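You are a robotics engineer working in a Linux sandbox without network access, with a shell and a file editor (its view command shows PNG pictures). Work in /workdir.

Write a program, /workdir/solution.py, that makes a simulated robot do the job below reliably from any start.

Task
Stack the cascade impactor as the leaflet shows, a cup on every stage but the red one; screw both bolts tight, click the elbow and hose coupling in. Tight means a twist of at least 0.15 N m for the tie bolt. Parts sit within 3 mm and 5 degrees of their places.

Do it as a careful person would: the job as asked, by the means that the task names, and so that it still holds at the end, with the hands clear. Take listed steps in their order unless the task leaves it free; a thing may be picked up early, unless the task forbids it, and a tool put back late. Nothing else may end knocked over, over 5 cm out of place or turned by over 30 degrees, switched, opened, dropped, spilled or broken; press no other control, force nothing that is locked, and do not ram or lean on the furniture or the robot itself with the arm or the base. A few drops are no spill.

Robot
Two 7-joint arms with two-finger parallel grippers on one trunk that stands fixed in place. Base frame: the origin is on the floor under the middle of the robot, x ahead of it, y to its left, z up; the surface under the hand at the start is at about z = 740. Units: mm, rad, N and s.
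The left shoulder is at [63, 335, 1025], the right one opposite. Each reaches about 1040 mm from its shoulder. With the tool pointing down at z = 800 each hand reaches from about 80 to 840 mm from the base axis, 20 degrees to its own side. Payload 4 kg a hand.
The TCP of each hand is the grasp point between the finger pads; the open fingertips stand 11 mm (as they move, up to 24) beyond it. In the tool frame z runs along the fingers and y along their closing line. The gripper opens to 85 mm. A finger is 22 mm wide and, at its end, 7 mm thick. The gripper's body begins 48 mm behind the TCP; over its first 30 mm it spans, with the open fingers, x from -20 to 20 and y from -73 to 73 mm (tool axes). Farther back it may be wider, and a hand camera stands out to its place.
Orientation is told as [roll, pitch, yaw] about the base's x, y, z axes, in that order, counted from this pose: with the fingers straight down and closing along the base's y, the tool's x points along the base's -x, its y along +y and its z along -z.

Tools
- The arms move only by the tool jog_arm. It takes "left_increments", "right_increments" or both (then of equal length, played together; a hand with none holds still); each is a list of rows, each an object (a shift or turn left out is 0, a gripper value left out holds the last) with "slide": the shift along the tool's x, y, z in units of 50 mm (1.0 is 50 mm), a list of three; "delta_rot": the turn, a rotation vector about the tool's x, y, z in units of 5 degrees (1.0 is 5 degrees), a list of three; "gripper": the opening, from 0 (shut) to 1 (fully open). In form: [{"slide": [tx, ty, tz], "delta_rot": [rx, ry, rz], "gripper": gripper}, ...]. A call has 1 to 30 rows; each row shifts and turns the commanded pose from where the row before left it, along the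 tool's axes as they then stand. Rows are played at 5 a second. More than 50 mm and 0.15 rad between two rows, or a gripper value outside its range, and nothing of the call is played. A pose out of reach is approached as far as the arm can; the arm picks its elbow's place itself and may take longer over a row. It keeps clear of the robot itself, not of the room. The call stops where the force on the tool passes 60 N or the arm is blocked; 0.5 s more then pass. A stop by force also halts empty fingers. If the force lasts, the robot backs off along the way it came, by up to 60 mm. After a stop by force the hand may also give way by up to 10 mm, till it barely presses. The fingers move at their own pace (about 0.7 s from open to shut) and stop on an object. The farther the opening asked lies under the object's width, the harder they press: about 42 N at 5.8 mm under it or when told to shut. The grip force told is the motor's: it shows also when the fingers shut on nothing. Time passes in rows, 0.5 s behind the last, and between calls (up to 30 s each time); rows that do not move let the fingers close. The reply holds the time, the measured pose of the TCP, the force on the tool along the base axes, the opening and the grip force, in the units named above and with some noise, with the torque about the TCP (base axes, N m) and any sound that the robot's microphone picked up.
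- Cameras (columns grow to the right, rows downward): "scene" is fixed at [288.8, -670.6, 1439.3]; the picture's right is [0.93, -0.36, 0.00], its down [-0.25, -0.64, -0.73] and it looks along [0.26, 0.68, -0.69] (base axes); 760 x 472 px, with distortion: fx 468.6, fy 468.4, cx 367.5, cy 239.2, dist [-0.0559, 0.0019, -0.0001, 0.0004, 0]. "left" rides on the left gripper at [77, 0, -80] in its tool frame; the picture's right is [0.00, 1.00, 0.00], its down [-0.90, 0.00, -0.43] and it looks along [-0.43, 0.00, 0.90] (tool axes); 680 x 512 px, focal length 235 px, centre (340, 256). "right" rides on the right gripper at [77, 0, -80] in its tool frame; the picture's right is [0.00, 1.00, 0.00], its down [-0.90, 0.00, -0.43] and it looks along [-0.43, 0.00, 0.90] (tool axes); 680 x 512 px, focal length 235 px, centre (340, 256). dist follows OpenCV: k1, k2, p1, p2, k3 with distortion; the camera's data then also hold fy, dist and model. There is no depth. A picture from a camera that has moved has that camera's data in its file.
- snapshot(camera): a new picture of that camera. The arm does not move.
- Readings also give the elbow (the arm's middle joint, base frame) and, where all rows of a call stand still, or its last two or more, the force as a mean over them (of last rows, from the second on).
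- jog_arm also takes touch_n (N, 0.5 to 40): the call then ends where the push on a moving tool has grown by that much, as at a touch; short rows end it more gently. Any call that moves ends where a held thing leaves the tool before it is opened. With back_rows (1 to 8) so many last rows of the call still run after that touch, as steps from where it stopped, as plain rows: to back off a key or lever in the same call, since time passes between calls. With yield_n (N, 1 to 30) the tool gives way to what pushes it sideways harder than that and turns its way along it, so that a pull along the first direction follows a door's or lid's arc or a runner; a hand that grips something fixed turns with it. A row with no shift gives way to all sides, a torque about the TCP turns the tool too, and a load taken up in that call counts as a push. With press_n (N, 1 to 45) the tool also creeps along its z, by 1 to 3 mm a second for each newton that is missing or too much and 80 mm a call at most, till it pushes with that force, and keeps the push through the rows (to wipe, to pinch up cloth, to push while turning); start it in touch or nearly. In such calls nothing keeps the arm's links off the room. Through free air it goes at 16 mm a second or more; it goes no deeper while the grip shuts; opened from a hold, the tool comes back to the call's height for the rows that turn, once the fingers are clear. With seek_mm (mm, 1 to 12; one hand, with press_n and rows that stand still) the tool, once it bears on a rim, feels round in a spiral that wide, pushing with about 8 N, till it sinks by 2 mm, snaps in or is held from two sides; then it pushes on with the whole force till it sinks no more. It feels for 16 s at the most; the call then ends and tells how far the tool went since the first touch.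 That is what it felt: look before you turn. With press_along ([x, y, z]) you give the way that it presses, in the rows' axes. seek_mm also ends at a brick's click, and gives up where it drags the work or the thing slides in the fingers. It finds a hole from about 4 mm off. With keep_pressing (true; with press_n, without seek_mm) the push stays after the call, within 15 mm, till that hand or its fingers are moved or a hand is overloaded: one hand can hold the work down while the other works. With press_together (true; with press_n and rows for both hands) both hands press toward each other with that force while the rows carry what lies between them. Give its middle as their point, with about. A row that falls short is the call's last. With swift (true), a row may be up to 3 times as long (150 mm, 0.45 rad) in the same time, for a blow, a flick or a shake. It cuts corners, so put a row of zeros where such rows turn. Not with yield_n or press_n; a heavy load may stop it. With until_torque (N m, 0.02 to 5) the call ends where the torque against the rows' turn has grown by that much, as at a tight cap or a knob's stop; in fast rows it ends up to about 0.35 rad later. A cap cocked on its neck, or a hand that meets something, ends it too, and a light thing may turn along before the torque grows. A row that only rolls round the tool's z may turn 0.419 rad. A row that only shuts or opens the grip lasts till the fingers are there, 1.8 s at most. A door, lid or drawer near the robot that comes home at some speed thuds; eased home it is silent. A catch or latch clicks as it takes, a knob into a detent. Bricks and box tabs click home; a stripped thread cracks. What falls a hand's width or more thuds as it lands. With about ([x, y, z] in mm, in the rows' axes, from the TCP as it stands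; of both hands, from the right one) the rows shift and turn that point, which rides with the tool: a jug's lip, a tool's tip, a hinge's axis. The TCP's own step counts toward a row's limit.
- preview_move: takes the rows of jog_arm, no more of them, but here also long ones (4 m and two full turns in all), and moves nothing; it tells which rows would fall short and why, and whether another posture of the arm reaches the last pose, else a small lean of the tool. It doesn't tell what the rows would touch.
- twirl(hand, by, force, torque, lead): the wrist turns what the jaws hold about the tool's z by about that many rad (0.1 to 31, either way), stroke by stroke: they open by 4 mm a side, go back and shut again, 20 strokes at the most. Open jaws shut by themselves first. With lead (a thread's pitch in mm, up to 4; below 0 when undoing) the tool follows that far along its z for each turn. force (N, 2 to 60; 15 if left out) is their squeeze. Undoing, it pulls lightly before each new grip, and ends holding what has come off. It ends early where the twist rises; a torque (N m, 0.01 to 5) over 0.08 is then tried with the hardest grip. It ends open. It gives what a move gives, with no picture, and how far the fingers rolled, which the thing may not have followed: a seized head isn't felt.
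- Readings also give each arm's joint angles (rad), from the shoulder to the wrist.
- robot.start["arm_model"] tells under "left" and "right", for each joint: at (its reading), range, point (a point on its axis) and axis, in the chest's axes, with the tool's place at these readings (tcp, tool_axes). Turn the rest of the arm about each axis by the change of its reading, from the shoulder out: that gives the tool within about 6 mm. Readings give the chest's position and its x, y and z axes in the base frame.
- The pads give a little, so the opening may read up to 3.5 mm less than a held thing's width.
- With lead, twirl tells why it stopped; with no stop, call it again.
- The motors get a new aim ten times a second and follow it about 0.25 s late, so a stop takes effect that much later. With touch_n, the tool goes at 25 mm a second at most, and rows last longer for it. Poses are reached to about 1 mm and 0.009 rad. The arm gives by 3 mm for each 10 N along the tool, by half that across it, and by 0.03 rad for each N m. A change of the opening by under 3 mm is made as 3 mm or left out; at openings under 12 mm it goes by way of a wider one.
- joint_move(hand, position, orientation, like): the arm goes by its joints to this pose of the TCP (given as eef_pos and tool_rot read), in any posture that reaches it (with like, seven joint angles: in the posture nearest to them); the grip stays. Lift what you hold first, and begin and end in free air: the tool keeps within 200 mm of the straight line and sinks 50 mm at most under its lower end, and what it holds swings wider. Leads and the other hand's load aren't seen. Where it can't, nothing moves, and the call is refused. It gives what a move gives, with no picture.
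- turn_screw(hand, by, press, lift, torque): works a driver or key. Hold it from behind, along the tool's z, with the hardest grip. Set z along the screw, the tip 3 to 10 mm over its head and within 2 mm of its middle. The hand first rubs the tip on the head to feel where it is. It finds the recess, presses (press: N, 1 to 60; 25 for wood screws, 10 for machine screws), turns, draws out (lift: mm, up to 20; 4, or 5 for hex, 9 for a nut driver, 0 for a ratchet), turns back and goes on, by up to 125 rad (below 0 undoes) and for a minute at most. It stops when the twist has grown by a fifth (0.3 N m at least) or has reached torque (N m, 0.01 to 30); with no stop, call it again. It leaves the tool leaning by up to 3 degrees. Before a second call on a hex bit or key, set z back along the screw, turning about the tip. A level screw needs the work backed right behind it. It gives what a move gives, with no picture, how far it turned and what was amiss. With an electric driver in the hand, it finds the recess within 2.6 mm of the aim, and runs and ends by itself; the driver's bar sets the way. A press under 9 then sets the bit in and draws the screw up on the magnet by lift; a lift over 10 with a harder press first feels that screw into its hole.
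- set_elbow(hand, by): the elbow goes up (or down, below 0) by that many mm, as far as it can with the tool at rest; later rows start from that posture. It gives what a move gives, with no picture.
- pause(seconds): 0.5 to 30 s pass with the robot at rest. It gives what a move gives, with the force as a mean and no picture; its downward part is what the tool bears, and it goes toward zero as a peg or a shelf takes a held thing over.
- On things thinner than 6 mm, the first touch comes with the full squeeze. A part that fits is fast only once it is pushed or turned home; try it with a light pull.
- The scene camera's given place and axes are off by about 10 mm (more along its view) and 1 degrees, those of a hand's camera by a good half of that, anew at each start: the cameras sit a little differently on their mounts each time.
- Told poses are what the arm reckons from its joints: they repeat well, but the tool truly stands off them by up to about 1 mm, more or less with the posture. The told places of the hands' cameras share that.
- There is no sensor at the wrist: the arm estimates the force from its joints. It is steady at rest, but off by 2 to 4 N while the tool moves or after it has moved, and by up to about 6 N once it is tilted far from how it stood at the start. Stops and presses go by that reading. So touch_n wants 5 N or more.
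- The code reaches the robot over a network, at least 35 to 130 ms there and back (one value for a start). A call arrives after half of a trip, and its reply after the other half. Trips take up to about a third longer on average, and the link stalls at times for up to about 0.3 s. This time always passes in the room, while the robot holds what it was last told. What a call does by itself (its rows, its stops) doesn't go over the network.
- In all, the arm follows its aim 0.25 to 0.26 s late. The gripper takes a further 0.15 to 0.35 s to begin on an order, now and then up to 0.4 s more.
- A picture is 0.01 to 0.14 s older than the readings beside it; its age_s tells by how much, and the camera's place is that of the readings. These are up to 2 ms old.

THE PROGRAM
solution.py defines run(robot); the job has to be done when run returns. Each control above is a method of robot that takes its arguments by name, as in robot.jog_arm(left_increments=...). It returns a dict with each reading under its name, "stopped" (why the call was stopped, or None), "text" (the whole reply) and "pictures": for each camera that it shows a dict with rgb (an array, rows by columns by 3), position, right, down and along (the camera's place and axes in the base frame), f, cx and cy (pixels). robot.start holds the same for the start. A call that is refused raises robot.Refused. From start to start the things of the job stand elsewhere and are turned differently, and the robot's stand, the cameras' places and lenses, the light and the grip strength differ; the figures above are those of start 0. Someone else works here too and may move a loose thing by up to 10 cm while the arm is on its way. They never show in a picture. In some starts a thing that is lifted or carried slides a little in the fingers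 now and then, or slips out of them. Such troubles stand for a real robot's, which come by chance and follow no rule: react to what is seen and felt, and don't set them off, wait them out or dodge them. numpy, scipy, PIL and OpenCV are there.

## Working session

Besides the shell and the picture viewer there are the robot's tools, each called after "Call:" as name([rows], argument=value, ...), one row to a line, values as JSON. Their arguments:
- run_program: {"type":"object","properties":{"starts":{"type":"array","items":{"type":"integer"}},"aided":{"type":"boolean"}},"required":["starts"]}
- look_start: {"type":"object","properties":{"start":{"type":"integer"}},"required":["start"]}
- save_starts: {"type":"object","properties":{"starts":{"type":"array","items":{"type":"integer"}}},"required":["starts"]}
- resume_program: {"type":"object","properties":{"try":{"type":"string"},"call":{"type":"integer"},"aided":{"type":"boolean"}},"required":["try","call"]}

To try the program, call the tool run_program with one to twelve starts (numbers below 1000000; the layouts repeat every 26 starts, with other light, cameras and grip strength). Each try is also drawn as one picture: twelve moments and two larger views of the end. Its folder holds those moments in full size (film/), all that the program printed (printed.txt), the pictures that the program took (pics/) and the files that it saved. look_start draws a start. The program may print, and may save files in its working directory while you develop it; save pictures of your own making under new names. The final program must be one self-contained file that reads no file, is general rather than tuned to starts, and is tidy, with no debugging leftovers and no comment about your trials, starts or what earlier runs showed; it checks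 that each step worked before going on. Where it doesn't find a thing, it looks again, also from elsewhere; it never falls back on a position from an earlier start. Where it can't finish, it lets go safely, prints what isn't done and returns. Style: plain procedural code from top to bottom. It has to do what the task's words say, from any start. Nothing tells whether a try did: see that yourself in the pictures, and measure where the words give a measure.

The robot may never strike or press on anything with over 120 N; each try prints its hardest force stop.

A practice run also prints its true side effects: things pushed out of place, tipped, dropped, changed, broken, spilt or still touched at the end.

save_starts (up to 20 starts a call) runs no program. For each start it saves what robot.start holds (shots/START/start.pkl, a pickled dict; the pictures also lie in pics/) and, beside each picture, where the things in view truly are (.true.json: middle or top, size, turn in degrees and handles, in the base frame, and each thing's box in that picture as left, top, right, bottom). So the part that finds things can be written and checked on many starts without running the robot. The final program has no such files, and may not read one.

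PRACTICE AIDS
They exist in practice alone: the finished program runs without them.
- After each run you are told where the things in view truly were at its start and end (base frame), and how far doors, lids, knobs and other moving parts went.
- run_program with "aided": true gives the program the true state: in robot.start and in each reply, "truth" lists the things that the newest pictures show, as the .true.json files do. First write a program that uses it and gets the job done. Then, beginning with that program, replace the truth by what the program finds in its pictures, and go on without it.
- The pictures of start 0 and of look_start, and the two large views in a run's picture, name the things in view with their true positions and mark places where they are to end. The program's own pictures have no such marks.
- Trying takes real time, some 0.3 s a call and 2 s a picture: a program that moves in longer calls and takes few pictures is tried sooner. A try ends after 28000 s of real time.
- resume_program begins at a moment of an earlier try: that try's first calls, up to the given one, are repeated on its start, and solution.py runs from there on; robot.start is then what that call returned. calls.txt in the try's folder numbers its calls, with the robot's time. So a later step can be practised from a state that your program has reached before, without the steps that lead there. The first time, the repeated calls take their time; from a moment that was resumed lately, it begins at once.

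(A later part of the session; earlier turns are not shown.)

```bash
cd /workdir; cat dev/p1.py
```

```text
"""Assemble the cascade impactor: stages and cups, inlet cone, tie bolts, elbow and hose coupling.

Lengths are in mm and places in the base frame. A pose is a pair (position, rotation matrix).
Parts are found by fitting their outlines to the edges in the pictures of the hand cameras.
"""
import cv2
import numpy as np
from scipy.optimize import least_squares, linear_sum_assignment
from scipy.spatial import cKDTree
from scipy.spatial.transform import Rotation

# The robot.
UP = np.array([0.0, 0.0, 1.0])
SIDE = {"left": 1, "right": -1}
SHOULDERS = {hand: np.array([60.0, 335.0 * side, 1025.0]) for hand, side in SIDE.items()}
RESTS = {hand: np.array([380.0, 290.0 * side, 1040.0, 0.0, 0.0]) for hand, side in SIDE.items()}
REST_JOINTS = [0.12, 0.05, 0.0, 1.82, 0.0, 1.26, -0.12]
UPPER_ARM, FOREARM, WRIST_TO_TCP, FULL_REACH = 421.0, 314.0, 309.5, 724.0
FORWARD, BACKWARD = np.radians([50, -40])
HOVER, RELEASE = 24.0, 11.0

# Where parts are looked for, where the hands may go, and where the left hand looks from (the right one opposite).
WORK_AREA = np.array([[380.0, -640.0], [940.0, 640.0]])
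HAND_AREA = np.array([[400.0, -510.0], [870.0, 510.0]])
LOOKOUTS = np.array([(480, 300), (630, 300), (630, 90), (480, 90)])
OTHER_LOOKOUTS = np.array([(560, 400), (690, 200), (560, 10), (430, 200)])
CLOSE_LOOKOUTS = np.array([(-110, -55), (-25, -55), (-25, 55), (-110, 55)])

# The impactor. A seat is the height of a part's origin above that of the part it goes onto.
STAGES = ["black", "purple", "blue", "green", "yellow", "orange", "red"]
CUPS = [f"cup {number}" for number in range(1, 7)]
PUSH_FITS = ["elbow", "coupling"]
HUES = {"purple": 268, "blue": 220, "green": 145, "yellow": 50, "orange": 24, "red": 0}
STAGE_PITCH = 19.0
CUP_SEAT = 20.0
ELBOW_SEAT = 45.5
BOLT_SEAT, BOLT_HOME, THREAD_PITCH = 28.0, 22.0, 1.0
COUPLING_SEAT = -11.0
BASE_SEAT = 30.0
POST_Y, POST_TOP = 46.0, 30.0
SOCKET = np.array([-37.0, -63.8, 28.0])
KNOB_TOP = 186.0
RACK_TOP = 45.0
RACK_PLACES = {"bolt 1": (0, 5), "bolt 2": (60, 5), "coupling": (115, 35), "elbow": (170, 33)}


def ear(sign):
    """The top outline of one slotted ear of the cone."""
    corners = [(27, 11.5), (59, 11.5), (59, 4), (42.5, 4), (42.5, -4), (59, -4), (59, -11.5), (27, -11.5)]
    return [(across, sign * out, 26) for out, across in corners]


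def rectangle(x0, x1, y0, y1, z):
    return [(x0, y0, z), (x1, y0, z), (x1, y1, z), (x0, y1, z), (x0, y0, z)]


def arch(x):
    """The upper half of the elbow's blue mouth, x in front of its axis."""
    return [(x, 13.4 * np.cos(angle), 56 + 13.4 * np.sin(angle)) for angle in np.linspace(0.3, np.pi - 0.3, 7)]


# Each shape stands on its origin. rings: (x, y, radius, z); lines: chains of points;
# rods: solid cylinders (x, y, radius, bottom, top); bores: (radius, floor) on the axis.
SHAPES = {
    "stage": dict(rings=[(0, 0, 28, 18.3), (0, 0, 20.1, 25), (0, 0, 22.9, 24.2), (0, 0, 28, 0.6), (0, 0, 19.4, 19.6)],
                  rods=[(0, 0, 28, 0.6, 18.3), (0, 0, 22.9, 18.3, 24.6)], bores=[(19.9, 19.4)]),
    "filled stage": dict(rings=[(0, 0, 28, 18.3), (0, 0, 22.9, 24.2), (0, 0, 28, 0.6)],
                         rods=[(0, 0, 28, 0.6, 18.3), (0, 0, 22.9, 18.3, 24.6)], humps=[(0, 0, 19, 24, 32.5)]),
    "cup": dict(rings=[(0, 0, 19, 13), (0, 0, 17.4, 13), (0, 0, 18.8, 0.6), (0, 0, 17.3, 2)],
                rods=[(0, 0, 19, 0.6, 13)], bores=[(17.4, 1.8)]),
    "overturned stage": dict(rings=[(0, 0, 28, 24.4), (0, 0, 23.3, 25), (0, 0, 28, 6.7), (0, 0, 23.3, 9)],
                             rods=[(0, 0, 28, 6.7, 24.4), (0, 0, 22.9, 0.4, 6.7)], bores=[(23.2, 8.8)]),
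    "overturned cup": dict(rings=[(0, 0, 18.8, 12.6), (0, 0, 19, 0)], rods=[(0, 0, 19, 0, 12.4)]),
    "cup floor": dict(rings=[(0, 0, 17.3, 2)], humps=[(0, 0, 19, 0.6, 13)], bores=[(17.4, 1.8)]),
    "cone": dict(rings=[(0, 0, 14, 58), (0, 0, 9.2, 58), (0, 0, 28, 26), (0, 0, 28, 0.6)], lines=[ear(1), ear(-1)],
                 rods=[(0, 0, 28, 0.6, 26), (0, 0, 14, 45, 58)], humps=[(0, 0, 21, 26, 35), (0, 0, 14, 35, 45)]),
    "base": dict(rings=[(0, 0, 22.3, 35.5), (0, 0, 28, BASE_SEAT)]
                 + [(0, s * POST_Y, r, POST_TOP) for s in (1, -1) for r in (10, 6.2)]
                 + [(*SOCKET[:2], r, SOCKET[2]) for r in (9, 4.3)],
                 lines=[rectangle(-52, 52, -80, 80, 13)],
                 rods=[(0, 0, 28, 13, BASE_SEAT)],
                 humps=[(0, 0, 22.8, 30, 35.3), (0, POST_Y, 10, 13, POST_TOP), (0, -POST_Y, 10, 13, POST_TOP)]),
    "bolt": dict(rings=[(0, 0, 12, KNOB_TOP), (0, 0, 12, KNOB_TOP - 12), (0, 0, 3, 0.3)],
                 rods=[(0, 0, 3, 0, KNOB_TOP - 16), (0, 0, 12, KNOB_TOP - 12, KNOB_TOP)]),
    "knob": dict(rings=[(0, 0, 12, KNOB_TOP), (0, 0, 12, KNOB_TOP - 12)], rods=[(0, 0, 12, KNOB_TOP - 12, KNOB_TOP)]),
    "coupling": dict(rings=[(0, 0, 8.7, 24.4), (0, 0, 3.6, 39.1), (0, 0, 8.7, 10), (0, 0, 3.2, 0.6)],
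                     rods=[(0, 0, 8.7, 10, 24.4), (0, 0, 4.5, 24.4, 37.4), (0, 0, 3.8, 0, 10)]),
    "sunk coupling": dict(rings=[(0, 0, 8.7, 24.4), (0, 0, 3.6, 39.1), (0, 0, 8.7, 10)],
                          rods=[(0, 0, 8.7, 10, 24.4), (0, 0, 4.5, 24.4, 37.4)]),
    "socket": dict(rings=[(0, 0, 9, 0), (0, 0, 4.3, 0), (0, 0, 9, -15)], rods=[(0, 0, 9, -15, 0)]),
    "elbow": dict(rings=[(0, 0, 16, 16), (0, 0, 16, 12)],
                  lines=[rectangle(-13.7, 13.7, -13.7, 13.7, 69.8), arch(27), arch(42)]
                  + [[(x0, y, 56), (x1, y, 56)] for x0, x1, r in ((15, 27, 11), (27, 42, 13.4)) for y in (r, -r)],
                  humps=[(0, 0, 14.5, 42, 69), (0, 0, 11, 16, 42), (0, 0, 16, 12, 16), (28, 0, 11, 45, 62)]),
    "rack": dict(lines=[rectangle(-25, 195, -35, 35, RACK_TOP)]),
}

# Bulk to keep clear of, as upright prisms: (x, y, half length, half width, rounding, bottom, top).
BODIES = {
    "stage": [(0, 0, 0, 0, 28, 0, 25)],
    "cup": [(0, 0, 0, 0, 19, 0, 13)],
    "cone": [(0, 0, 0, 0, 28, 0, 28), (0, 0, 0, 0, 21, 28, 37), (0, 0, 0, 0, 14, 37, 58), (0, 0, 11.5, 59, 0, 17, 26)],
    "socket": [(0, 0, 0, 0, 9, -15, 0)],
    "base": [(0, 0, 52, 80, 0, 0, 13), (0, 0, 0, 0, 28, 13, 35),
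             (0, POST_Y, 0, 0, 10, 13, POST_TOP), (0, -POST_Y, 0, 0, 10, 13, POST_TOP)],
    "bolt": [(0, 0, 0, 0, 3, 0, KNOB_TOP - 16), (0, 0, 0, 0, 12, KNOB_TOP - 16, KNOB_TOP)],
    "coupling": [(0, 0, 0, 0, 8.3, 0, 40)],
    "elbow": [(0, 0, 0, 0, 17, 0, 70), (28, 0, 14, 14, 0, 40, 72)],
    "rack": [(85, 0, 110, 35, 0, 0, RACK_TOP)],
}

# How each kind is held. width: between the pads; opening: on the way in; low: the fingers' lowest corner above
# the part's origin; lift: what frees it; rise: to look at it; entry: how deep it goes into its place;
# looks: in how many turns about its axis it looks alike; turns and tilts: the hand's choices, in degrees.
ROUND = dict(looks=24, turns=[0])
GRIPS = {
    "stage": dict(ROUND, width=56, opening=76, low=4, lift=30, rise=55, entry=6, tilts=range(0, 41, 5)),
    "cup": dict(ROUND, width=38, opening=58, low=5.2, lift=30, rise=55, entry=5.5, tilts=range(0, 41, 5)),
    "bolt": dict(ROUND, width=24, opening=44, low=176, lift=52, rise=30, entry=2, tilts=range(0, 31, 5)),
    "coupling": dict(ROUND, width=9, opening=30, low=26, lift=25, rise=45, entry=11, tilts=range(-25, -14, 5)),
    "cone": dict(width=28, opening=50, low=45, lift=30, rise=55, entry=6, tilts=range(0, 41, 5),
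                 looks=2, turns=range(0, 180, 10)),
    "elbow": dict(width=28, opening=50, low=47, lift=28, rise=45, entry=12.5, tilts=range(0, 36, 5),
                  looks=1, turns=[180]),
}

# Headings, from the base's own, in which the camera sees past the stack to a post or the socket.
CLEAR_VIEW = {"bolt": 0.0, "coupling": -np.pi / 2}

# What is known: of each arm, of the table, the pose of each part, which parts are in place and which have gone astray.
arms = {hand: dict(mount=np.zeros(7), held=None) for hand in SIDE}
world = dict(table=740.0, bounds=HAND_AREA)
parts = {}
stack = []
astray = set()


def spin(vector):
    return Rotation.from_rotvec(vector).as_matrix()


def unit(vectors):
    return vectors / np.maximum(np.linalg.norm(vectors, axis=-1, keepdims=True), 1e-9)


def fingertip(gap):
    """How far the fingertips stand beyond the TCP at this opening."""
    return np.sqrt(57.5 ** 2 - (gap / 2 - 5.5) ** 2) - 33


# ---------------------------------------------------------------- pictures

def find_edges(rgb):
    """Edge points to a fraction of a pixel, with their normals and a weight from 0 to 1."""
    smooth = cv2.GaussianBlur(rgb.astype(np.float32), (0, 0), 0.7)
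    gx, gy = cv2.Scharr(smooth, -1, 1, 0), cv2.Scharr(smooth, -1, 0, 1)
    xx, xy, yy = (gx * gx).sum(2), (gx * gy).sum(2), (gy * gy).sum(2)
    angle = 0.5 * np.arctan2(2 * xy, xx - yy)
    strength = np.sqrt(xx + yy + np.hypot(xx - yy, 2 * xy))
    strength /= max(np.percentile(strength, 40), 30)
    nu, nv = np.cos(angle), np.sin(angle)
    v, u = np.indices(strength.shape, dtype=np.float32)
    ahead = cv2.remap(strength, u + nu, v + nv, cv2.INTER_CUBIC)
    behind = cv2.remap(strength, u - nu, v - nv, cv2.INTER_CUBIC)
    peak = (strength > np.maximum(ahead, behind)) & (strength > 2.5)
    ahead, behind, strength = ahead[peak], behind[peak], strength[peak]
    normals = np.c_[nu[peak], nv[peak]].astype(float)
    shift = 0.5 * (behind - ahead) / (behind + ahead - 2 * strength)
    return np.c_[u[peak], v[peak]] + shift[:, None] * normals, normals, strength ** 2 / (strength ** 2 + 16)


def edge_keys(pixels, normals):
    """Search keys that lie close together for edges of like place and direction."""
    nu, nv = normals[..., 0], normals[..., 1]
    return np.concatenate([pixels, 3 * np.stack([nu * nu - nv * nv, 2 * nu * nv], -1)], -1)


def place_camera(view, mount):
    """The view with its camera set right by a mount: a shift and a turn in the tool's axes, and a zoom."""
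    tool = view["tool"][1]
    return dict(view, eye=view["told_eye"] + tool @ mount[:3], axes=spin(tool @ mount[3:6]) @ view["told_axes"],
                f=view["told_f"] * (1 + mount[6]))


def project(view, points):
    local = (points - view["eye"]) @ view["axes"]
    return view["centre"] + view["f"] * local[..., :2] / np.maximum(local[..., 2:], 1)


def onto_plane(view, pixels, height):
    rays = np.c_[(pixels - view["centre"]) / view["f"], np.ones(len(pixels))] @ view["axes"].T
    return view["eye"] + rays * ((height - view["eye"][2]) / np.minimum(rays[:, 2:], -1e-3))


def open_area(view):
    """A mask of the pixels that the hand itself does not cover."""
    mask = np.ones(view["rgb"].shape[:2], np.uint8)
    half, tip = view["gap"] / 2, fingertip(view["gap"])
    blocks = [(11, half, half + 7, tip - 38, tip), (11, half + 6, half + 17, tip - 45, tip - 15),
              (17, half + 3, half + 32, tip - 60, tip - 38), (19, 22, 75, -60, tip - 55), (19, 0, 75, -60, -48)]
    for x, y0, y1, z0, z1 in blocks:
        for sign in (1, -1):
            corners = np.array([(a, sign * b, c) for a in (x, -x) for b in (y0, y1) for c in (z0, z1)])
            pixels = project(view, view["tool"][0] + corners @ view["tool"][1].T)
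            cv2.fillConvexPoly(mask, cv2.convexHull(np.round(pixels).astype(np.int32)), 0)
    mask[:3] = mask[-3:] = mask[:, :3] = mask[:, -3:] = 0
    return mask


def make_view(picture, tool, gap, mount):
    left, _, right = np.linalg.svd(np.array([picture["right"], picture["down"], picture["along"]], float).T)
    rgb = np.asarray(picture["rgb"])
    pixels, normals, weights = find_edges(rgb)
    view = dict(rgb=rgb, told_f=picture["f"], centre=np.array([picture["cx"], picture["cy"]]) - 0.5,
                told_eye=np.array(picture["position"], float), told_axes=left @ right, tool=tool, gap=gap,
                pixels=pixels, normals=normals, weights=weights, tree=cKDTree(edge_keys(pixels, normals)))
    view = place_camera(view, mount)
    return dict(view, open=open_area(view))


def sample(image, pixels):
    u, v = np.round(pixels).astype(int).T
    return image[np.clip(v, 0, image.shape[0] - 1), np.clip(u, 0, image.shape[1] - 1)]


def slanting(view):
    """Whether the camera looks so flatly that it cannot well tell farther from lower."""
    return view["axes"][2, 2] > -0.8


# ---------------------------------------------------------------- outlines

def circle(radius, height, count=24):
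    angles = np.linspace(0, 2 * np.pi, count, endpoint=False)
    return np.c_[radius * np.cos(angles), radius * np.sin(angles), np.full(count, height)]


def outline(shape, eye, spacing=2.0):
    """Points and directions of the edges that show from eye, all in the shape's own axes."""
    points, tangents = [], []
    for x, y, radius, z in shape.get("rings", []):
        ring = circle(radius, 0, int(2 * np.pi * radius / spacing) + 6)
        points.append(ring + (x, y, z))
        tangents.append(np.cross(UP, ring) / radius)
    chains = list(shape.get("lines", []))
    for x, y, radius, bottom, top in shape.get("rods", []):
        away = eye[:2] - (x, y)
        if np.linalg.norm(away) > 1.2 * radius:
            for sign in (1, -1):
                angle = np.arctan2(away[1], away[0]) + sign * np.arccos(radius / np.linalg.norm(away))
                chains.append([(x + radius * np.cos(angle), y + radius * np.sin(angle), z) for z in (bottom, top)])
    for chain in chains:
        for start, end in zip(np.array(chain[:-1], float), np.array(chain[1:], float)):
            seen_length = np.linalg.norm(np.cross(end - start, unit(eye - (start + end) / 2)))
            count = int(seen_length / spacing) + 1
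            along = (np.arange(count)[:, None] + 0.5) / count
            points.append(start + along * (end - start))
            tangents.append(np.tile(unit(end - start), (len(along), 1)))
    points, tangents = np.concatenate(points), np.concatenate(tangents)
    probes = points[:, None] + unit(eye - points)[:, None] * np.geomspace(0.8, 200, 28)[:, None]
    solid = np.zeros(probes.shape[:2], bool)
    for x, y, radius, bottom, top in shape.get("rods", []) + shape.get("humps", []):
        solid |= (np.hypot(probes[..., 0] - x, probes[..., 1] - y) < radius - 0.15) \
            & (probes[..., 2] > bottom) & (probes[..., 2] < top)
    for radius, floor in shape.get("bores", []):
        solid &= (np.hypot(probes[..., 0], probes[..., 1]) > radius + 0.15) | (probes[..., 2] < floor)
    seen = ~solid.any(1)
    return points[seen], tangents[seen]


def shown_outline(view, shape, pose):
    """The outline in the base frame, less what the hand covers, and the share of it that is left."""
    position, rotation = pose
    points, tangents = outline(shape, (view["eye"] - position) @ rotation)
    points, tangents = position + points @ rotation.T, tangents @ rotation.T
    shown = sample(view["open"], project(view, points)).astype(bool) | shape.get("uncovered", False)
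    return points[shown], tangents[shown], shown.sum() / max(len(shown), 1)


def match_edges(view, points, tangents, slack):
    """For outline points: how far off the nearest like edge lies (px), the match's weight, and the normal."""
    pixels = project(view, points)
    along = unit(project(view, points + 0.1 * tangents) - pixels)
    normals = np.stack([along[..., 1], -along[..., 0]], -1)
    distance, index = view["tree"].query(edge_keys(pixels, normals), distance_upper_bound=2.0 + 2 * slack)
    index = np.minimum(index, len(view["pixels"]) - 1)
    offset = ((view["pixels"][index] - pixels) * normals).sum(-1)
    rest = np.minimum(distance, 50) ** 2 - offset ** 2
    weight = view["weights"][index] * np.exp(-0.5 * (offset / slack) ** 2 - np.maximum(rest, 0) / 6)
    return offset, weight * np.isfinite(distance), normals


def best_shift(views, shape, pose, shifts):
    """The one of these shifts under which the outline meets the most edges."""
    score = np.zeros(len(shifts))
    for view in views:
        points, tangents, _ = shown_outline(view, shape, pose)
        every = len(points) // 90 + 1
        if len(points):
            score += match_edges(view, points[::every] + shifts[:, None], tangents[::every], 1.0)[1].sum(1) * every
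    return pose[0] + shifts[score.argmax()], pose[1]


def grid(step, x, y, z=0):
    axes = [np.arange(-int(reach / step), int(reach / step) + 1) * step for reach in (x, y, z)]
    return np.stack(np.meshgrid(*axes), -1).reshape(-1, 3).astype(float)


def support(view, shape, pose):
    """The share of the outline that lies on edges, or None where too little of it is in view."""
    points, tangents, share = shown_outline(view, shape, pose)
    return match_edges(view, points, tangents, 0.7)[1].mean() if share > 0.55 else None


def evidence(view, shape, pose):
    """Counts the outline's points for the pose where they lie on edges and against it where they do not."""
    return match_edges(view, *shown_outline(view, shape, pose)[:2], 0.7)[1] - 0.25


def turned(pose, turn, pivot):
    return pivot + spin(turn) @ (pose[0] - pivot), spin(turn) @ pose[1]


def fit(views, shape, pose, freedom, frame=np.eye(3), pivot=(0, 0, 0), slacks=(1.5, 1.0, 0.6)):
    """Draw the pose onto the edges.

    freedom: its likely error, as three shifts and three turns in frame's axes about a pivot in the shape.
    """
    position, rotation = pose
    scale = np.kron(np.eye(2), frame) * np.asarray(freedom, float)
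    moved = np.zeros(6)
    for slack in slacks:
        outlines = [shown_outline(view, shape, (position, rotation))[:2] for view in views]
        outlines = [((points - position) @ rotation, tangents @ rotation) for points, tangents in outlines]
        for _ in range(4):
            matrix, vector = np.eye(6), -moved
            for view, (points, tangents) in zip(views, outlines):
                arm = points @ rotation.T
                offset, weight, normals = match_edges(view, position + arm, tangents @ rotation.T, slack)
                local = (position + arm - view["eye"]) @ view["axes"]
                depth = np.maximum(local[:, 2:], 1)
                pull = np.c_[normals, -(normals * local[:, :2]).sum(1) / depth[:, 0]] * view["f"] / depth
                pull = pull @ view["axes"].T
                rows = np.c_[pull, np.cross(arm - rotation @ pivot, pull)] @ scale
                matrix = matrix + rows.T @ (rows * weight[:, None])
                vector = vector + rows.T @ (offset * weight)
            step = np.linalg.solve(matrix, vector)
            moved += step
            position, rotation = turned((position, rotation), scale[3:] @ step, position + rotation @ pivot)
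            position = position + scale[:3] @ step
    return position, rotation


def edges_on_plane(views, height, area):
    """The edges within an area, laid onto a level plane: places, directions, the length each stands for, and eyes."""
    edges = []
    for view in views:
        spots = onto_plane(view, view["pixels"], height)
        steps = onto_plane(view, view["pixels"] + view["normals"][:, ::-1] * (1, -1), height) - spots
        weights = view["weights"] * np.minimum(np.linalg.norm(steps, axis=1), 2.5)
        keep = sample(view["open"], view["pixels"]) & ((spots[:, :2] > area[0]) & (spots[:, :2] < area[1])).all(1)
        edges.append([each[keep > 0] for each in (spots, unit(steps), weights, np.tile(view["eye"], (len(spots), 1)))])
    return [np.concatenate(each) for each in zip(*edges)]


def tally(spots, weights, area):
    """The weights summed in cells of 2 mm."""
    size = ((area[1] - area[0]) / 2).astype(int) + 1
    cells = np.round((spots[:, :2] - area[0]) / 2).astype(int)
    inside = ((cells >= 0) & (cells < size)).all(1)
    sums = np.bincount(cells[inside] @ (size[1], 1), weights[inside], size.prod())
    return sums.reshape(size).astype(np.float32)


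def ring_votes(edges, shape, axis, levels, area):
    """For each level, a map of the edges' votes for the origin of a shape whose first two rings have this axis."""
    spots, directions, weights, eyes = edges
    rays, maps = (spots - eyes) / (spots - eyes)[:, 2:], []
    inward = np.cross(axis, unit(np.cross(axis, np.cross(rays, directions))))
    sources = [eyes + sign * radius * inward - z * axis for _, _, radius, z in shape["rings"][:2] for sign in (1, -1)]
    for level in levels:
        votes = sum(tally(source + rays * (level - source[:, 2:]), weights, area) for source in sources)
        maps.append(cv2.GaussianBlur(votes, (0, 0), 1.0) - cv2.GaussianBlur(votes, (0, 0), 4.0))
    return np.array(maps)


def ring_peaks(views, shape, level, count):
    """The likeliest places of a round shape that stands upright on a level."""
    edges = edges_on_plane(views, level + shape["rings"][0][3], WORK_AREA + [[-30], [30]])
    votes = ring_votes(edges, shape, UP, [level], WORK_AREA)[0]
    cells = np.argwhere((votes == cv2.dilate(votes, np.ones((7, 7)))) & (votes > 0))
    cells = cells[np.argsort(-votes[tuple(cells.T)])[:count]]
    return [np.r_[WORK_AREA[0] + 2 * cell, level] for cell in cells]


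# ---------------------------------------------------------------- camera mounts

SLIDE = (5, 5, 0, 0, 0, 0)
DOUBT_TABLE, DOUBT_ZOOM = (0.0001, 30.0), (0.05, 0.01)


def finger_shape(gap):
    """The edges of the two finger pads that face the camera, in the tool's axes."""
    tip, lines = fingertip(gap), []
    for sign in (1, -1):
        pad, inner, outer = (sign * (gap / 2 + out) for out in (0.1, 1.55, 6.7))
        corners = [(inner, 3.3), (outer, 3.3), (outer, 37.3), (inner, 37.3), (inner, 3.3)]
        lines.append([(11, y, tip - back) for y, back in corners])
        lines += [[(9, pad, tip - 0.4), (-9, pad, tip - 0.4)], [(-11, pad, tip - 5), (-11, pad, tip - 37)]]
    return dict(lines=lines, uncovered=True)


def remounted(views, mount):
    views = [place_camera(view, mount) for view in views]
    return [dict(view, open=open_area(view)) for view in views]


def finger_edges(view):
    """Points on the fingers, the pixels where they are seen, and the weighted normals of those edges."""
    shape = finger_shape(view["gap"])
    pose = fit([view], shape, view["tool"], (3, 3, 3, 0, 0, 0))
    points, tangents, _ = shown_outline(view, shape, pose)
    offset, weight, normals = match_edges(view, points, tangents, 0.6)
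    pixels = project(view, points) + offset[:, None] * normals
    return points - pose[0] + view["tool"][0], pixels, normals * 0.25 * np.sqrt(weight)[:, None]


def landmarks(views, table):
    """The stages and cups in these views as marks (x, y, height), and their sightings (view, mark, column, row)."""
    marks, sightings = [], []
    for number, view in enumerate(views):
        taken = []
        for shape, height in ((SHAPES["stage"], 20), (SHAPES["cup"], 11)):
            for spot in ring_peaks([view], shape, table, 9):
                pose = fit([view], shape, (spot, np.eye(3)), SLIDE)
                if (support(view, shape, pose) or 0) < 0.42 or any(np.linalg.norm(pose[0] - t) < 35 for t in taken):
                    continue
                taken.append(pose[0])
                mark = np.r_[pose[0][:2], height]
                index = next((i for i, known in enumerate(marks) if np.linalg.norm(known - mark) < 8), len(marks))
                if index == len(marks):
                    marks.append(mark)
                sightings.append((number, index, *project(view, pose[0] + height * UP)))
    return np.reshape(marks, (-1, 3)), np.reshape(sightings, (-1, 4))


def mount_misfit(guess, doubts, views, fingers, marks, sightings):
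    """The errors left by a guess at the mount, the table's height and the places of the marks."""
    mount, table, spots = guess[:7], guess[7], guess[8:].reshape(-1, 2)
    places = np.c_[spots, marks[:, 2] + table]
    errors = [mount[:3] / 50, mount[3:6] / 0.08, np.array([mount[6], table - world["table"]]) / doubts]
    for number, (view, (points, pixels, normals)) in enumerate(zip(views, fingers)):
        view, seen = place_camera(view, mount), sightings[sightings[:, 0] == number]
        errors.append((project(view, places[seen[:, 1].astype(int)]) - seen[:, 2:]).ravel())
        errors.append(((project(view, points) - pixels) * normals).sum(1))
    return np.concatenate(errors)


def rough_mount(views):
    """The shift of the camera under which the fingers show best where they should."""
    axes = views[0]["tool"][1]
    shifts = grid(1.5, 13, 13, 16)
    score = np.zeros(len(shifts))
    for view in views:
        points, tangents, _ = shown_outline(view, finger_shape(view["gap"]), view["tool"])
        score += match_edges(view, points[::4] - (shifts @ axes.T)[:, None], tangents[::4], 1.5)[1].sum(1)
    return np.r_[shifts[score.argmax()], 0, 0, 0, 0]


def calibrate(views, mount, doubts):
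    """Refine how a camera sits on its hand, from the fingers and from round parts seen in several views.

    doubts: how far its zoom and the table's height may be off. Returns the mount and that height.
    """
    table = world["table"]
    for _ in range(2):
        views = remounted(views, mount)
        fingers, (marks, sightings) = [finger_edges(view) for view in views], landmarks(views, table)
        guess = np.r_[mount, table, marks[:, :2].ravel()]
        for scale in (2.0, 0.3):
            guess = least_squares(mount_misfit, guess, loss="cauchy", f_scale=scale, x_scale="jac",
                                  args=(doubts, views, fingers, marks, sightings)).x
        mount, table = guess[:7], guess[7]
    return mount, table


# ---------------------------------------------------------------- finding the parts

def yawed(angle):
    return spin(angle * UP)


def yaw_of(rotation):
    return np.arctan2(rotation[1, 0], rotation[0, 0])


def rate(views, shape, pose):
    """The support of a pose in the views that show it best."""
    supports = sorted((s for s in (support(view, shape, pose) for view in views) if s is not None), reverse=True)
    return np.mean(supports[:max(2, (len(supports) + 1) // 2)]) if supports else 0.0


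def best_yaw(views, shape, position, angles):
    return position, yawed(max(angles, key=lambda angle: rate(views, shape, (position, yawed(angle)))))


def candidates(views, kind, level, count):
    """Fitted poses of a shape standing on a level, each with its rating, the best first."""
    shape, found = SHAPES[kind], []
    for spot in ring_peaks(views, shape, level, count):
        pose, top = (spot, np.eye(3)), spot + shape["rings"][0][3] * UP
        near = [view for view in views if sample(view["open"], project(view, top[None]))[0]]
        near = sorted(near, key=lambda view: np.linalg.norm(view["eye"] - spot))[:4]
        if "lines" in shape:
            pose = best_yaw(near[:2], shape, spot, np.radians(np.arange(0, 360 if kind == "base" else 180, 4)))
        pose = fit(near, shape, pose, (5, 5, 0, 0, 0, 0.1 if "lines" in shape else 0))
        found.append((rate(near, shape, pose), pose))
    found.sort(key=lambda item: -item[0])
    return [(rating, pose) for rank, (rating, pose) in enumerate(found)
            if all(np.linalg.norm(pose[0] - better[0]) > 30 for _, better in found[:rank])]


def rack_pose(rack, name):
    """Where a part stands in the rack."""
    along, height = RACK_PLACES[name]
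    return rack[0] + rack[1] @ (along, 0, height), rack[1] @ yawed(-np.pi / 2)


def find_rack(views):
    """The rack's pose, from the two long edges of its top and from the parts that stand in it."""
    spots, directions, weights, _ = edges_on_plane(views, world["table"] + RACK_TOP, WORK_AREA)
    middle, area = np.r_[WORK_AREA.mean(0), world["table"]], np.array([[-700.0, -700.0], [700.0, 700.0]])
    spots, peaks = spots - middle, []
    for angle in np.radians(np.arange(0, 180, 1.5)):
        axes = yawed(angle)
        lengthwise, crosswise = np.abs(directions @ axes[:, 1]) < 0.12, np.abs(directions @ axes[:, 0]) < 0.12
        sides = cv2.boxFilter(tally(spots[lengthwise] @ axes, weights[lengthwise], area), -1, (2, 110), normalize=False)
        ends = cv2.boxFilter(tally(spots[crosswise] @ axes, weights[crosswise], area), -1, (35, 3), normalize=False)
        votes = np.minimum(np.roll(sides, 17, 1), np.roll(sides, -18, 1))
        votes += (np.roll(ends, 55, 0) + np.roll(ends, -55, 0)) / 2
        cell = np.array(np.unravel_index(votes.argmax(), votes.shape))
        peaks.append((votes.max(), middle + axes @ np.r_[area[0] + 2 * cell, 0], angle))
    found = []
    for _, centre, angle in sorted(peaks, key=lambda peak: -peak[0])[:8]:
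        for axes in (yawed(angle), yawed(angle + np.pi)):
            rack = fit(views, SHAPES["rack"], (centre - 85 * axes[:, 0], axes), (5, 5, 0, 0, 0, 0.05))
            ratings = [rate(views, SHAPES[kind_of(name)], rack_pose(rack, name)) for name in RACK_PLACES
                       if name not in stack]
            found.append((rate(views, SHAPES["rack"], rack) + np.mean(ratings), rack))
    return max(found, key=lambda item: item[0])


def kind_of(name):
    return "stage" if name in STAGES else name.split()[0]


def height_of(kind):
    return BODIES[kind][-1][-1]


def colour_misfit(views, pose, name):
    """How unlike the named stage the most vivid pixels at this place are, in degrees of hue. Glare is left out."""
    points = pose[0] + np.concatenate([circle(28, 12), circle(25.5, 19), circle(21.5, 25), circle(12, 20)]) @ pose[1].T
    colours = []
    for view in views:
        pixels = project(view, points)
        colours.append(sample(view["rgb"], pixels)[sample(view["open"], pixels).astype(bool)])
    colours = np.concatenate(colours).astype(np.float32)
    colours = colours[colours.max(1) <= max(245, np.percentile(colours.max(1), 25))]
    chroma = np.ptp(colours, axis=1)
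    vividness = np.median(chroma)
    if name == "black":
        return max(vividness - 18, 0) * 1.5
    hue = cv2.cvtColor(colours[chroma >= vividness].mean(0)[None, None], cv2.COLOR_RGB2HSV)[0, 0, 0]
    return abs((hue - HUES[name] + 180) % 360 - 180) + max(40 - vividness, 0) * 1.5
```

```bash
cd /workdir; cat dev/p2.py
```

```text
# ---------------------------------------------------------------- planning
# A stance of a hand is (x, y, z, heading, tilt): its camera is on the side of heading, and its fingers tilt that way.

def other_hand(hand):
    return "left" if hand == "right" else "right"


def attitude(heading, tilt):
    angles = np.stack(np.broadcast_arrays(heading, -np.asarray(tilt)), -1)
    return Rotation.from_euler("ZY", angles).as_matrix() @ np.diag([1.0, -1.0, -1.0])


def pose_of(stance):
    return np.array(stance[:3], float), attitude(stance[3], stance[4])


def stance_of(pose):
    position, rotation = pose
    return np.r_[position, np.arctan2(rotation[0, 1], -rotation[1, 1]), np.arctan2(rotation[2, 0], -rotation[2, 2])]


def raised(stances, height):
    return stances + np.array([0, 0, height, 0, 0])


def wrapped(angle):
    return (angle + np.pi) % (2 * np.pi) - np.pi


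def compose(outer, inner):
    return outer[0] + outer[1] @ inner[0], outer[1] @ inner[1]


def relative(outer, pose):
    return (pose[0] - outer[0]) @ outer[1], outer[1].T @ pose[1]


def hand_spheres(gap):
    """The hand's bulk as spheres (x, y, z, radius) in the tool's axes."""
    half, tip = gap / 2, fingertip(gap)
    finger = [(x, half + 3.5, tip - back, 5.5) for x in (6, -6) for back in (5, 18, 32)]
    finger += [(0, half + 10, tip - 25, 11), (0, half + 12, -22, 17), (0, 0.6 * half + 30, -48, 19),
               (0, 0.4 * half + 37, -72, 19), (0, 20, -55, 20), (60, 22, -145, 26)]
    body = [(0, 0, z, 39) for z in range(-88, -251, -27)]
    body += [(80, 0, -80, 20), (80, 0, -98, 20), (55, 0, -100, 20), (-38, 0, -92, 18), (-38, 0, -115, 18)]
    return np.array(finger + [(x, -y, z, radius) for x, y, z, radius in finger] + body, float)


def load_spheres(name, load):
    """Points on a held part, as spheres without radius in the tool's axes."""
    ring = circle(1, 0, 8).round(6)
    points = np.concatenate([(x, y, z) + rounding * ring + np.sign(ring) * (half_x, half_y, 0)
                             for x, y, half_x, half_y, rounding, bottom, top in BODIES[kind_of(name)]
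                             for z in np.linspace(bottom, top, int((top - bottom) / 30) + 2)])
    return np.c_[load[0] + points @ load[1].T, np.zeros(len(points))]


def obstacles(without=()):
    """The prisms of all known parts in the base frame, each with its yaw."""
    prisms = [(*(position + rotation @ (x, y, 0))[:2], *size, position[2] + bottom, position[2] + top, yaw_of(rotation))
              for name, (position, rotation) in parts.items() if name not in without
              for x, y, *size, bottom, top in BODIES[kind_of(name)]]
    return np.reshape(prisms, (-1, 8))


def unknown_ground():
    """Prisms for whatever may stand beyond the area that the parts lie in."""
    (_, right), (far, left) = world["bounds"]
    middles = [(far + 600, 0), (far, left + 590), (far, right - 590)]
    return np.array([(x, y, 500, 500, 0, 0, 2000, 0) for x, y in middles])


def distances(points, prisms):
    x, y, half_x, half_y, rounding, bottom, top, yaw = prisms.T
    dx, dy, z = points[..., :1] - x, points[..., 1:2] - y, points[..., 2:3]
    along, across = np.abs(np.cos(yaw) * dx + np.sin(yaw) * dy), np.abs(np.cos(yaw) * dy - np.sin(yaw) * dx)
    level = np.hypot(np.maximum(along - half_x, 0), np.maximum(across - half_y, 0)) - rounding
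    upright = np.maximum(bottom - z, z - top)
    return np.hypot(np.maximum(level, 0), np.maximum(upright, 0)) + np.minimum(np.maximum(level, upright), 0)


def crowding(stances, spheres, prisms):
    """A cost for each stance that grows as the spheres near the prisms; a collision costs 100 or more."""
    centres = stances[:, None, :3] + spheres[:, :3] @ attitude(stances[:, 3], stances[:, 4]).transpose(0, 2, 1)
    clearance = (distances(centres, prisms) - spheres[:, 3:]).min(1)
    return (10 * np.exp(-np.maximum(clearance, 0) / 6) + 50 * np.maximum(2 - clearance, 0)).sum(1)


def bearing_of(hand, points):
    """The direction in which points lie from a shoulder."""
    return np.arctan2(points[..., 1] - SHOULDERS[hand][1], points[..., 0] - SHOULDERS[hand][0])


def wrists_of(stances):
    return stances[..., :3] - WRIST_TO_TCP * attitude(stances[..., 3], stances[..., 4])[..., 2]


def strain(hand, stances):
    """A cost for each stance near the arm's limits: full stretch, a straight wrist, roll, tilt, and the other arm."""
    wrists, fingers = wrists_of(stances), attitude(stances[:, 3], stances[:, 4])[:, :, 2]
    length, bearing = np.linalg.norm(wrists - SHOULDERS[hand], axis=1), bearing_of(hand, wrists)
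    slope = np.arccos(np.clip((length ** 2 + FOREARM ** 2 - UPPER_ARM ** 2) / (2 * FOREARM * length), -1, 1)) \
        - np.arcsin((wrists[:, 2] - SHOULDERS[hand][2]) / length)
    bend = np.arctan2(-fingers[:, 2], fingers[:, 0] * np.cos(bearing) + fingers[:, 1] * np.sin(bearing)) - slope
    apart = np.linalg.norm(wrists[:, :2] - RESTS[other_hand(hand)][:2], axis=1)
    return (np.maximum(length - 685, 0) / 12) ** 2 + 20 * np.maximum(length - FULL_REACH, 0) \
        + 20 * np.maximum(0.5 - bend, 0) + 600 * np.maximum(0.28 - bend, 0) \
        + 500 * np.maximum(np.abs(stances[:, 3] - bearing) - 2.3, 0) \
        + 2000 * np.abs(stances[:, 4] - np.clip(stances[:, 4], BACKWARD, FORWARD)) + 2 * np.maximum(200 - apart, 0)


def effort(hand, stances):
    """The strain, and a liking for an upright hand that points away from its shoulder and is not far to either side."""
    crossing = np.maximum(-SIDE[hand] * stances[:, 1] - 60, 0) * np.maximum(700 - stances[:, 0], 0)
    outward = np.maximum(SIDE[hand] * wrists_of(stances)[:, 1] - 445, 0)
    return strain(hand, stances) + 0.7 * (stances[:, 3] - bearing_of(hand, stances)) ** 2 + 4 * stances[:, 4] ** 2 \
        + (crossing / 6000) ** 2 + (outward / 25) ** 2


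def planned_load(kind, tilt, turn):
    """The pose of an upright part in the tool's axes when it is held with this tilt and turn."""
    grip, rotation = GRIPS[kind], attitude(0, tilt)
    corner = np.array([-11 * np.cos(tilt) * (1 - abs(tilt)) * np.copysign(1, tilt), 0, grip["low"]])
    tcp = corner + rotation @ (11 * np.copysign(1, tilt), 0, -fingertip(grip["width"]))
    return relative((tcp, rotation), (np.zeros(3), yawed(turn)))


def lean_of(pose):
    return np.arccos(np.clip(pose[1][2, 2], -1, 1))


def holding_stances(kind, load, pose):
    """The stances that hold a load at a pose, one for each turn in which the part looks the same."""
    tilt, looks, axis = np.arctan2(load[1][0, 2], -load[1][2, 2]), GRIPS[kind]["looks"], pose[1][:, 2]
    if lean_of(pose) > 0.1:
        first = np.arctan2(axis[1], axis[0])
    else:
        first = yaw_of(pose[1]) - yaw_of(attitude(0, tilt) @ load[1])
    headings = first + 2 * np.pi * np.arange(looks) / looks
    tilts = tilt - np.arctan2(axis[0] * np.cos(headings) + axis[1] * np.sin(headings), axis[2])
    return np.c_[pose[0] - attitude(headings, tilts) @ load[0], wrapped(headings), tilts]


def standoff(kind, stances):
    """From where the hand looks at both the part it holds and the place for it."""
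    stances = raised(stances, HOVER)
    if kind == "bolt":
        stances[:, :3] -= 70 * parts["base"][1][:, 0]
    elif kind != "coupling":
        stances[:, :2] -= 65 * np.c_[np.cos(stances[:, 3]), np.sin(stances[:, 3])]
    return stances


def best_pick(hand, name, load):
    kind, prisms = kind_of(name), np.r_[obstacles([name]), unknown_ground()]
    grip = GRIPS[kind]
    stances, spheres = holding_stances(kind, load, parts[name]), hand_spheres(grip["opening"])
    skews = attitude(stances[:, 3], 0)[:, :, 1] @ parts[name][1][:, 2]
    costs = effort(hand, stances) + strain(hand, raised(stances, max(grip["rise"], grip["lift"]))) + 300 * skews ** 2 \
        + np.max([crowding(raised(stances, share * grip["rise"]), spheres, prisms) for share in (0, 0.5, 1)], axis=0)
    return costs.min(), stances[costs.argmin()]


def best_put(hand, name, load, goal):
    kind = kind_of(name)
    grip, prisms = GRIPS[kind], obstacles([name] + stack[-2:] * (kind in ("stage", "cup")))
    stances, spheres = holding_stances(kind, load, goal), hand_spheres(grip["width"] + RELEASE)
    others = [standoff(kind, stances), raised(stances, grip["rise"])]
    if kind == "bolt":
        others.append(stances + np.r_[0.7 * (goal[0] - parts["base"][0])[:2], HOVER, 0, 0])
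    costs = effort(hand, stances) + np.max([strain(hand, each) for each in others], axis=0) \
        + np.max([crowding(each, spheres, prisms) for each in (stances, *others)], axis=0)
    if kind in CLEAR_VIEW:
        costs += 40 * np.maximum(np.abs(wrapped(stances[:, 3] - yaw_of(goal[1]) - CLEAR_VIEW[kind])) - 0.4, 0) ** 2
    if kind == "bolt":
        costs += 60 * np.maximum(stances[:, 4] - 0.2, 0)
    return costs.min(), stances[costs.argmin()]


def plan_grip(name, goal):
    """The cheapest way to bring a part to its goal: (cost, hand, load, stance to pick it in)."""
    kind, choices = kind_of(name), []
    for hand in SIDE:
        for tilt in np.radians(GRIPS[kind]["tilts"]):
            for turn in np.radians(GRIPS[kind]["turns"]):
                load = planned_load(kind, tilt, turn)
                cost, stance = best_pick(hand, name, load)
                if cost < min((choice[0] for choice in choices), default=np.inf):
                    choices.append((cost + best_put(hand, name, load, goal)[0], hand, load, stance))
    return min(choices, key=lambda choice: choice[0])


def free_spot(hand, name, tilts):
    """A clear place on the table for a part, and the heading in which the hand can take all these tilts there."""
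    kind, prisms, (low, high) = kind_of(name), np.r_[obstacles([name]), unknown_ground()], world["bounds"]
    spots = grid(20, *(high - low) / 2) + np.r_[(low + high) / 2, world["table"]]
    spots = spots[distances(spots + 6 * UP, prisms).min(1) > GRIPS[kind]["width"] / 2 + 14]
    spheres, choices = hand_spheres(GRIPS[kind]["opening"]), []
    for spot in spots:
        stances = [holding_stances(kind, planned_load(kind, tilt, 0), (spot, np.eye(3))) for tilt in tilts]
        costs = np.max([effort(hand, each) + strain(hand, raised(each, 55)) for each in stances], axis=0)
        if costs.min() < 100:
            costs += np.max([crowding(each, spheres, prisms) for each in stances], axis=0)
        choices.append((costs.min() + np.linalg.norm(spot - parts[name][0]) / 100, spot, stances[0][costs.argmin()]))
    return min(choices, key=lambda choice: choice[0])


def between(corners, spacing=20):
    """Stances all along a way."""
    legs = [np.linspace(start, end, int(np.linalg.norm((end - start) * (1, 1, 1, 100, 200)) / spacing) + 2)[1:]
            for start, end in zip(corners, corners[1:])]
    return np.concatenate(legs)


def candidate_ways(start, goal, floor):
    """Ways between two stances that go across no lower than floor: straight, or by a point aside or near the goal."""
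    ways = [[start, goal]] if np.linalg.norm(goal[:2] - start[:2]) < 40 or min(start[2], goal[2]) > floor else []
    for height in floor + np.r_[0, 15, 30:270:30]:
        first, last = (np.r_[stance[:2], max(stance[2], height), stance[3:]] for stance in (start, goal))
        ways.append([start, first, last, goal])
        stops = [(first + last) / 2 + np.r_[aside, 0, 0] for aside in np.r_[circle(90, 0, 8), circle(180, 0, 8)]]
        if last[2] > first[2] + 10:
            stops += [last + np.r_[aside, 0, 0] for aside in np.r_[[0 * UP], circle(60, 0, 8), circle(130, 0, 8)]]
        for stop in stops:
            stop[:3] = *np.clip(stop[:2], *world["bounds"]), first[2]
            ways.append([start, first, stop, last, goal])
    return ways


def hazard(stances, load, prisms):
    """A cost for each stance of what a slip would do there: how far the load falls, and whether onto something."""
    fall = stances[:, 2] + (attitude(0, stances[:, 4])[:, 2] @ load[:, :3].T).min(1) - world["table"]
    landed = stances - np.outer(fall, (0, 0, 1, 0, 0))
    return fall / 60 + np.minimum(crowding(landed, load, prisms) / 100, 1)


def plan_way(hand, goal, opening):
    """The corners of a short and clear way from where the hand is to a stance. A held part is carried low."""
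    arm, start = arms[hand], stance_of(arms[hand]["aim"])
    load = load_spheres(arm["held"], arm["load"]) if arm["held"] else np.zeros((0, 4))
    spheres = np.r_[hand_spheres(max(opening, arm["gap"])), load]
    other = arms[other_hand(hand)]["pose"][0]
    prisms = np.r_[obstacles([arm["held"]]), [(*other[:2], 0, 0, 90, other[2] - 30, 2000, 0)]]
    lowest = min((spheres[:, :3] @ attitude(0, stance[4])[2] - spheres[:, 3]).min() for stance in (start, goal))
    floor = max(world["table"] + (33 if arm["held"] else 65) - lowest, min(start[2], goal[2]) - 0.01)
    ways, best = candidate_ways(start, goal, floor), (np.inf, None)
    lengths = [np.linalg.norm(np.diff(way, axis=0)[:, :3], axis=1).sum() for way in ways]
    for index in np.argsort(lengths, kind="stable"):
        stances = between(ways[index])
        cost = lengths[index] / 50 + strain(hand, stances).max()
        if cost < best[0] and arm["held"]:
            cost += hazard(stances, load, prisms).mean() * lengths[index] / 20
        if cost < best[0]:
            cost += crowding(stances, spheres, prisms).sum()
        if cost < best[0]:
            best = (cost, ways[index][1:])
    if best[0] > 120: print("    way cost", round(best[0]), np.round(best[1], 2).tolist())  # DBG
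    return best[1]


# ---------------------------------------------------------------- moving

def read(reply):
    """Keep the readings of a reply."""
    for hand, arm in arms.items():
        rotation = Rotation.from_euler("xyz", reply[hand + "_tool_rot"]).as_matrix() @ np.diag([-1.0, 1.0, -1.0])
        arm.update(pose=(np.array(reply[hand + "_eef_pos"], float), rotation), gap=reply[hand + "_finger_gap"],
                   force=np.array(reply[hand + "_wrist_force"], float), roll=reply[hand + "_joint angles"][6])
    world["reply"] = reply  # DBG
    return reply


def jog(robot, hand, rows, **options):
    """Play rows. Raises RuntimeError where a held part is lost or the arm is stopped unasked."""
    arm = arms[hand]
    for first in range(0, len(rows), 30):
        reply = read(robot.jog_arm(**{hand + "_increments": rows[first:first + 30]}, **options))
        if reply["stopped"]:
            break
    name = arm["held"]
    if name and (arm["gap"] < GRIPS[kind_of(name)]["width"] - 4 or "left the tool" in (reply["stopped"] or "")):
        print("    lost at", (compose(arm["pose"], arm["load"])[0] - parts[name][0]).round(), arm["gap"])  # DBG
        arm.update(held=None, aim=arm["pose"])
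        if name not in RACK_PLACES:
            astray.add(name)
            position, rotation = compose(arm["pose"], arm["load"])
            parts[name] = (np.r_[position[:2], world["table"]], yawed(yaw_of(rotation)))
        raise RuntimeError(f"{name} slipped out of the fingers")
    if reply["stopped"] and not options:
        arm["aim"] = arm["pose"]
        raise RuntimeError(f"the {hand} arm was stopped: {reply['stopped']}")
    return reply


def still(count):
    return [dict(slide=[0, 0, 0])] * count


def move(robot, hand, poses, step=35, opening=None, settle=3, **options):
    """Go through these poses in straight lines, step mm a row, and let the arm settle.

    Rows count from the commanded pose, which is not told: "aim" follows it and is drawn gently toward the readings.
    """
    arm, rows, origin = arms[hand], [], arms[hand]["aim"][0]
    for position, rotation in poses:
        start, axes = arm["aim"]
        turn = Rotation.from_matrix(axes.T @ rotation).as_rotvec()
        count = int(np.ceil(max(np.linalg.norm(position - start) / step, np.linalg.norm(turn) / 0.12) - 0.01))
        for row in range(count):
            slide = (position - start) / count @ axes @ spin(turn * row / count)
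            rows.append(dict(slide=(slide / 50).tolist(), delta_rot=(np.degrees(turn) / count / 5).tolist()))
        if count:
            arm["aim"] = (position, rotation)
            rows += still(1)
    rows += still(settle)
    if opening is not None:
        rows[0] = dict(rows[0], gripper=opening / 85)
    reply = jog(robot, hand, rows, **options)
    if reply["stopped"]:
        line = unit(arm["aim"][0] - origin)
        arm["aim"] = (origin + line * (line @ (arm["pose"][0] - origin)), arm["aim"][1])
    miss, twist = arm["pose"][0] - arm["aim"][0], Rotation.from_matrix(arm["pose"][1] @ arm["aim"][1].T).as_rotvec()
    if step < 25: print("      err", miss.round(1), (twist * 1000).round(), "touch" * bool(reply["stopped"]))  # DBG
    if settle and (np.linalg.norm(miss) > 6 or np.linalg.norm(twist) > 0.04):
        print("    resync", hand, miss.round(1), twist.round(3))  # DBG
        arm["aim"] = arm["pose"]
    elif settle > 2 and "touch_n" not in options:
        arm["aim"] = (arm["aim"][0] + 0.25 * miss, spin(0.2 * twist) @ arm["aim"][1])
    return reply


def nudge(robot, hand, offset, **options):
    position, rotation = arms[hand]["aim"]
    move(robot, hand, [(position + offset, rotation)], **options)


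def lower(robot, hand, stance, entry, beyond):
    """Sink into a stance, by feel over the last entry mm. Returns how far above it the hand ended."""
    (position, rotation), above = arms[hand]["aim"], pose_of(raised(stance, entry + 4))
    move(robot, hand, [(np.maximum(position, (*position[:2], above[0][2])), rotation), above], step=8)
    move(robot, hand, [pose_of(raised(stance, -beyond))], step=2.5, settle=2, touch_n=7)
    print("    end", (arms[hand]["pose"][0] - stance[:3]).round(1), arms[hand]["force"])  # DBG
    return arms[hand]["pose"][0][2] - stance[2]


def swing(robot, hand, stance, opening=None):
    """Go straight to a stance bit by bit, each time raising the elbow, which a sideways tilt drives outward."""
    start = stance_of(arms[hand]["aim"])
    change = np.linalg.norm(pose_of(stance)[1][:, 2] - arms[hand]["aim"][1][:, 2])
    for each in np.linspace(start, stance, int(change / 0.3) + 2)[1:]:
        move(robot, hand, [pose_of(each)], opening=opening, settle=1)
        read(robot.set_elbow(hand=hand, by=200))


def travel(robot, hand, stance, opening=None):
    """Go to a stance by a clear way, with the other hand out of it."""
    park(robot, other_hand(hand))
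    arms[hand]["parked"] = False
    for _ in range(2):
        way = plan_way(hand, stance, opening or 0)
        if -SIDE[hand] * pose_of(stance)[1][1, 2] > 0.45:
            for corner in way:
                swing(robot, hand, corner, opening)
            way = [stance]
        move(robot, hand, [pose_of(corner) for corner in way], opening=opening)
        if np.linalg.norm(arms[hand]["pose"][0] - stance[:3]) < 6:
            return
    raise RuntimeError(f"the {hand} hand does not get to {stance[:3].round()}")


def park(robot, hand):
    """Bring a hand to rest, and its arm into the elbow-up posture that the plans count on."""
    arm, rest = arms[hand], RESTS[hand]
    if not arm["parked"]:
        move(robot, hand, [pose_of(corner) for corner in plan_way(hand, rest, 0)], step=45, settle=0)
        try:
            read(robot.joint_move(hand=hand, position=rest[:3].tolist(), orientation=[0, 0, np.pi], like=REST_JOINTS))
            print("    parked", hand, np.round(world["reply"][hand + "_joint angles"], 2), (arm["pose"][0] - rest[:3]).round(1))  # DBG
        except robot.Refused:
            print("    joint move refused")  # DBG
            read(robot.set_elbow(hand=hand, by=200))
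        arm["parked"] = True


def centre_wrist(robot, hand):
    """Roll the wrist to the middle of its range, where the camera points away from the shoulder."""
    position, rotation = arms[hand]["aim"]
    roll = -SIDE[hand] * arms[hand]["roll"]
    count = int(abs(roll) / 0.4) + 1
    jog(robot, hand, [dict(delta_rot=[0, 0, np.degrees(roll) / count / 5])] * count + still(2))
    arms[hand]["aim"] = (position, rotation @ spin(roll * UP))


def unfold(robot, hand):
    """Draw a hand back from wherever it starts."""
    arms[hand].update(aim=arms[hand]["pose"], parked=False)
    move(robot, hand, [(RESTS[hand][:3], arms[hand]["aim"][1])], opening=85)
    centre_wrist(robot, hand)
    park(robot, hand)


def set_fingers(robot, hand, opening):
    jog(robot, hand, [dict(gripper=max(opening, 0) / 85)])


def press(robot, hand, force, rows, **options):
    """Push straight down with a force. Returns whether something was heard to snap in."""
    down = (-UP @ arms[hand]["aim"][1]).tolist()
    reply = jog(robot, hand, still(rows), press_n=force, press_along=down, **options)
    arms[hand]["aim"] = arms[hand]["pose"]
    return "heard: snap" in reply["text"]


def look(robot, hand):
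    arm = arms[hand]
    reply = robot.snapshot(camera=hand)
    world["truth"] = reply.get("truth", [])  # DBG
    return make_view(reply["pictures"][hand], arm["pose"], arm["gap"], arm["mount"])
```

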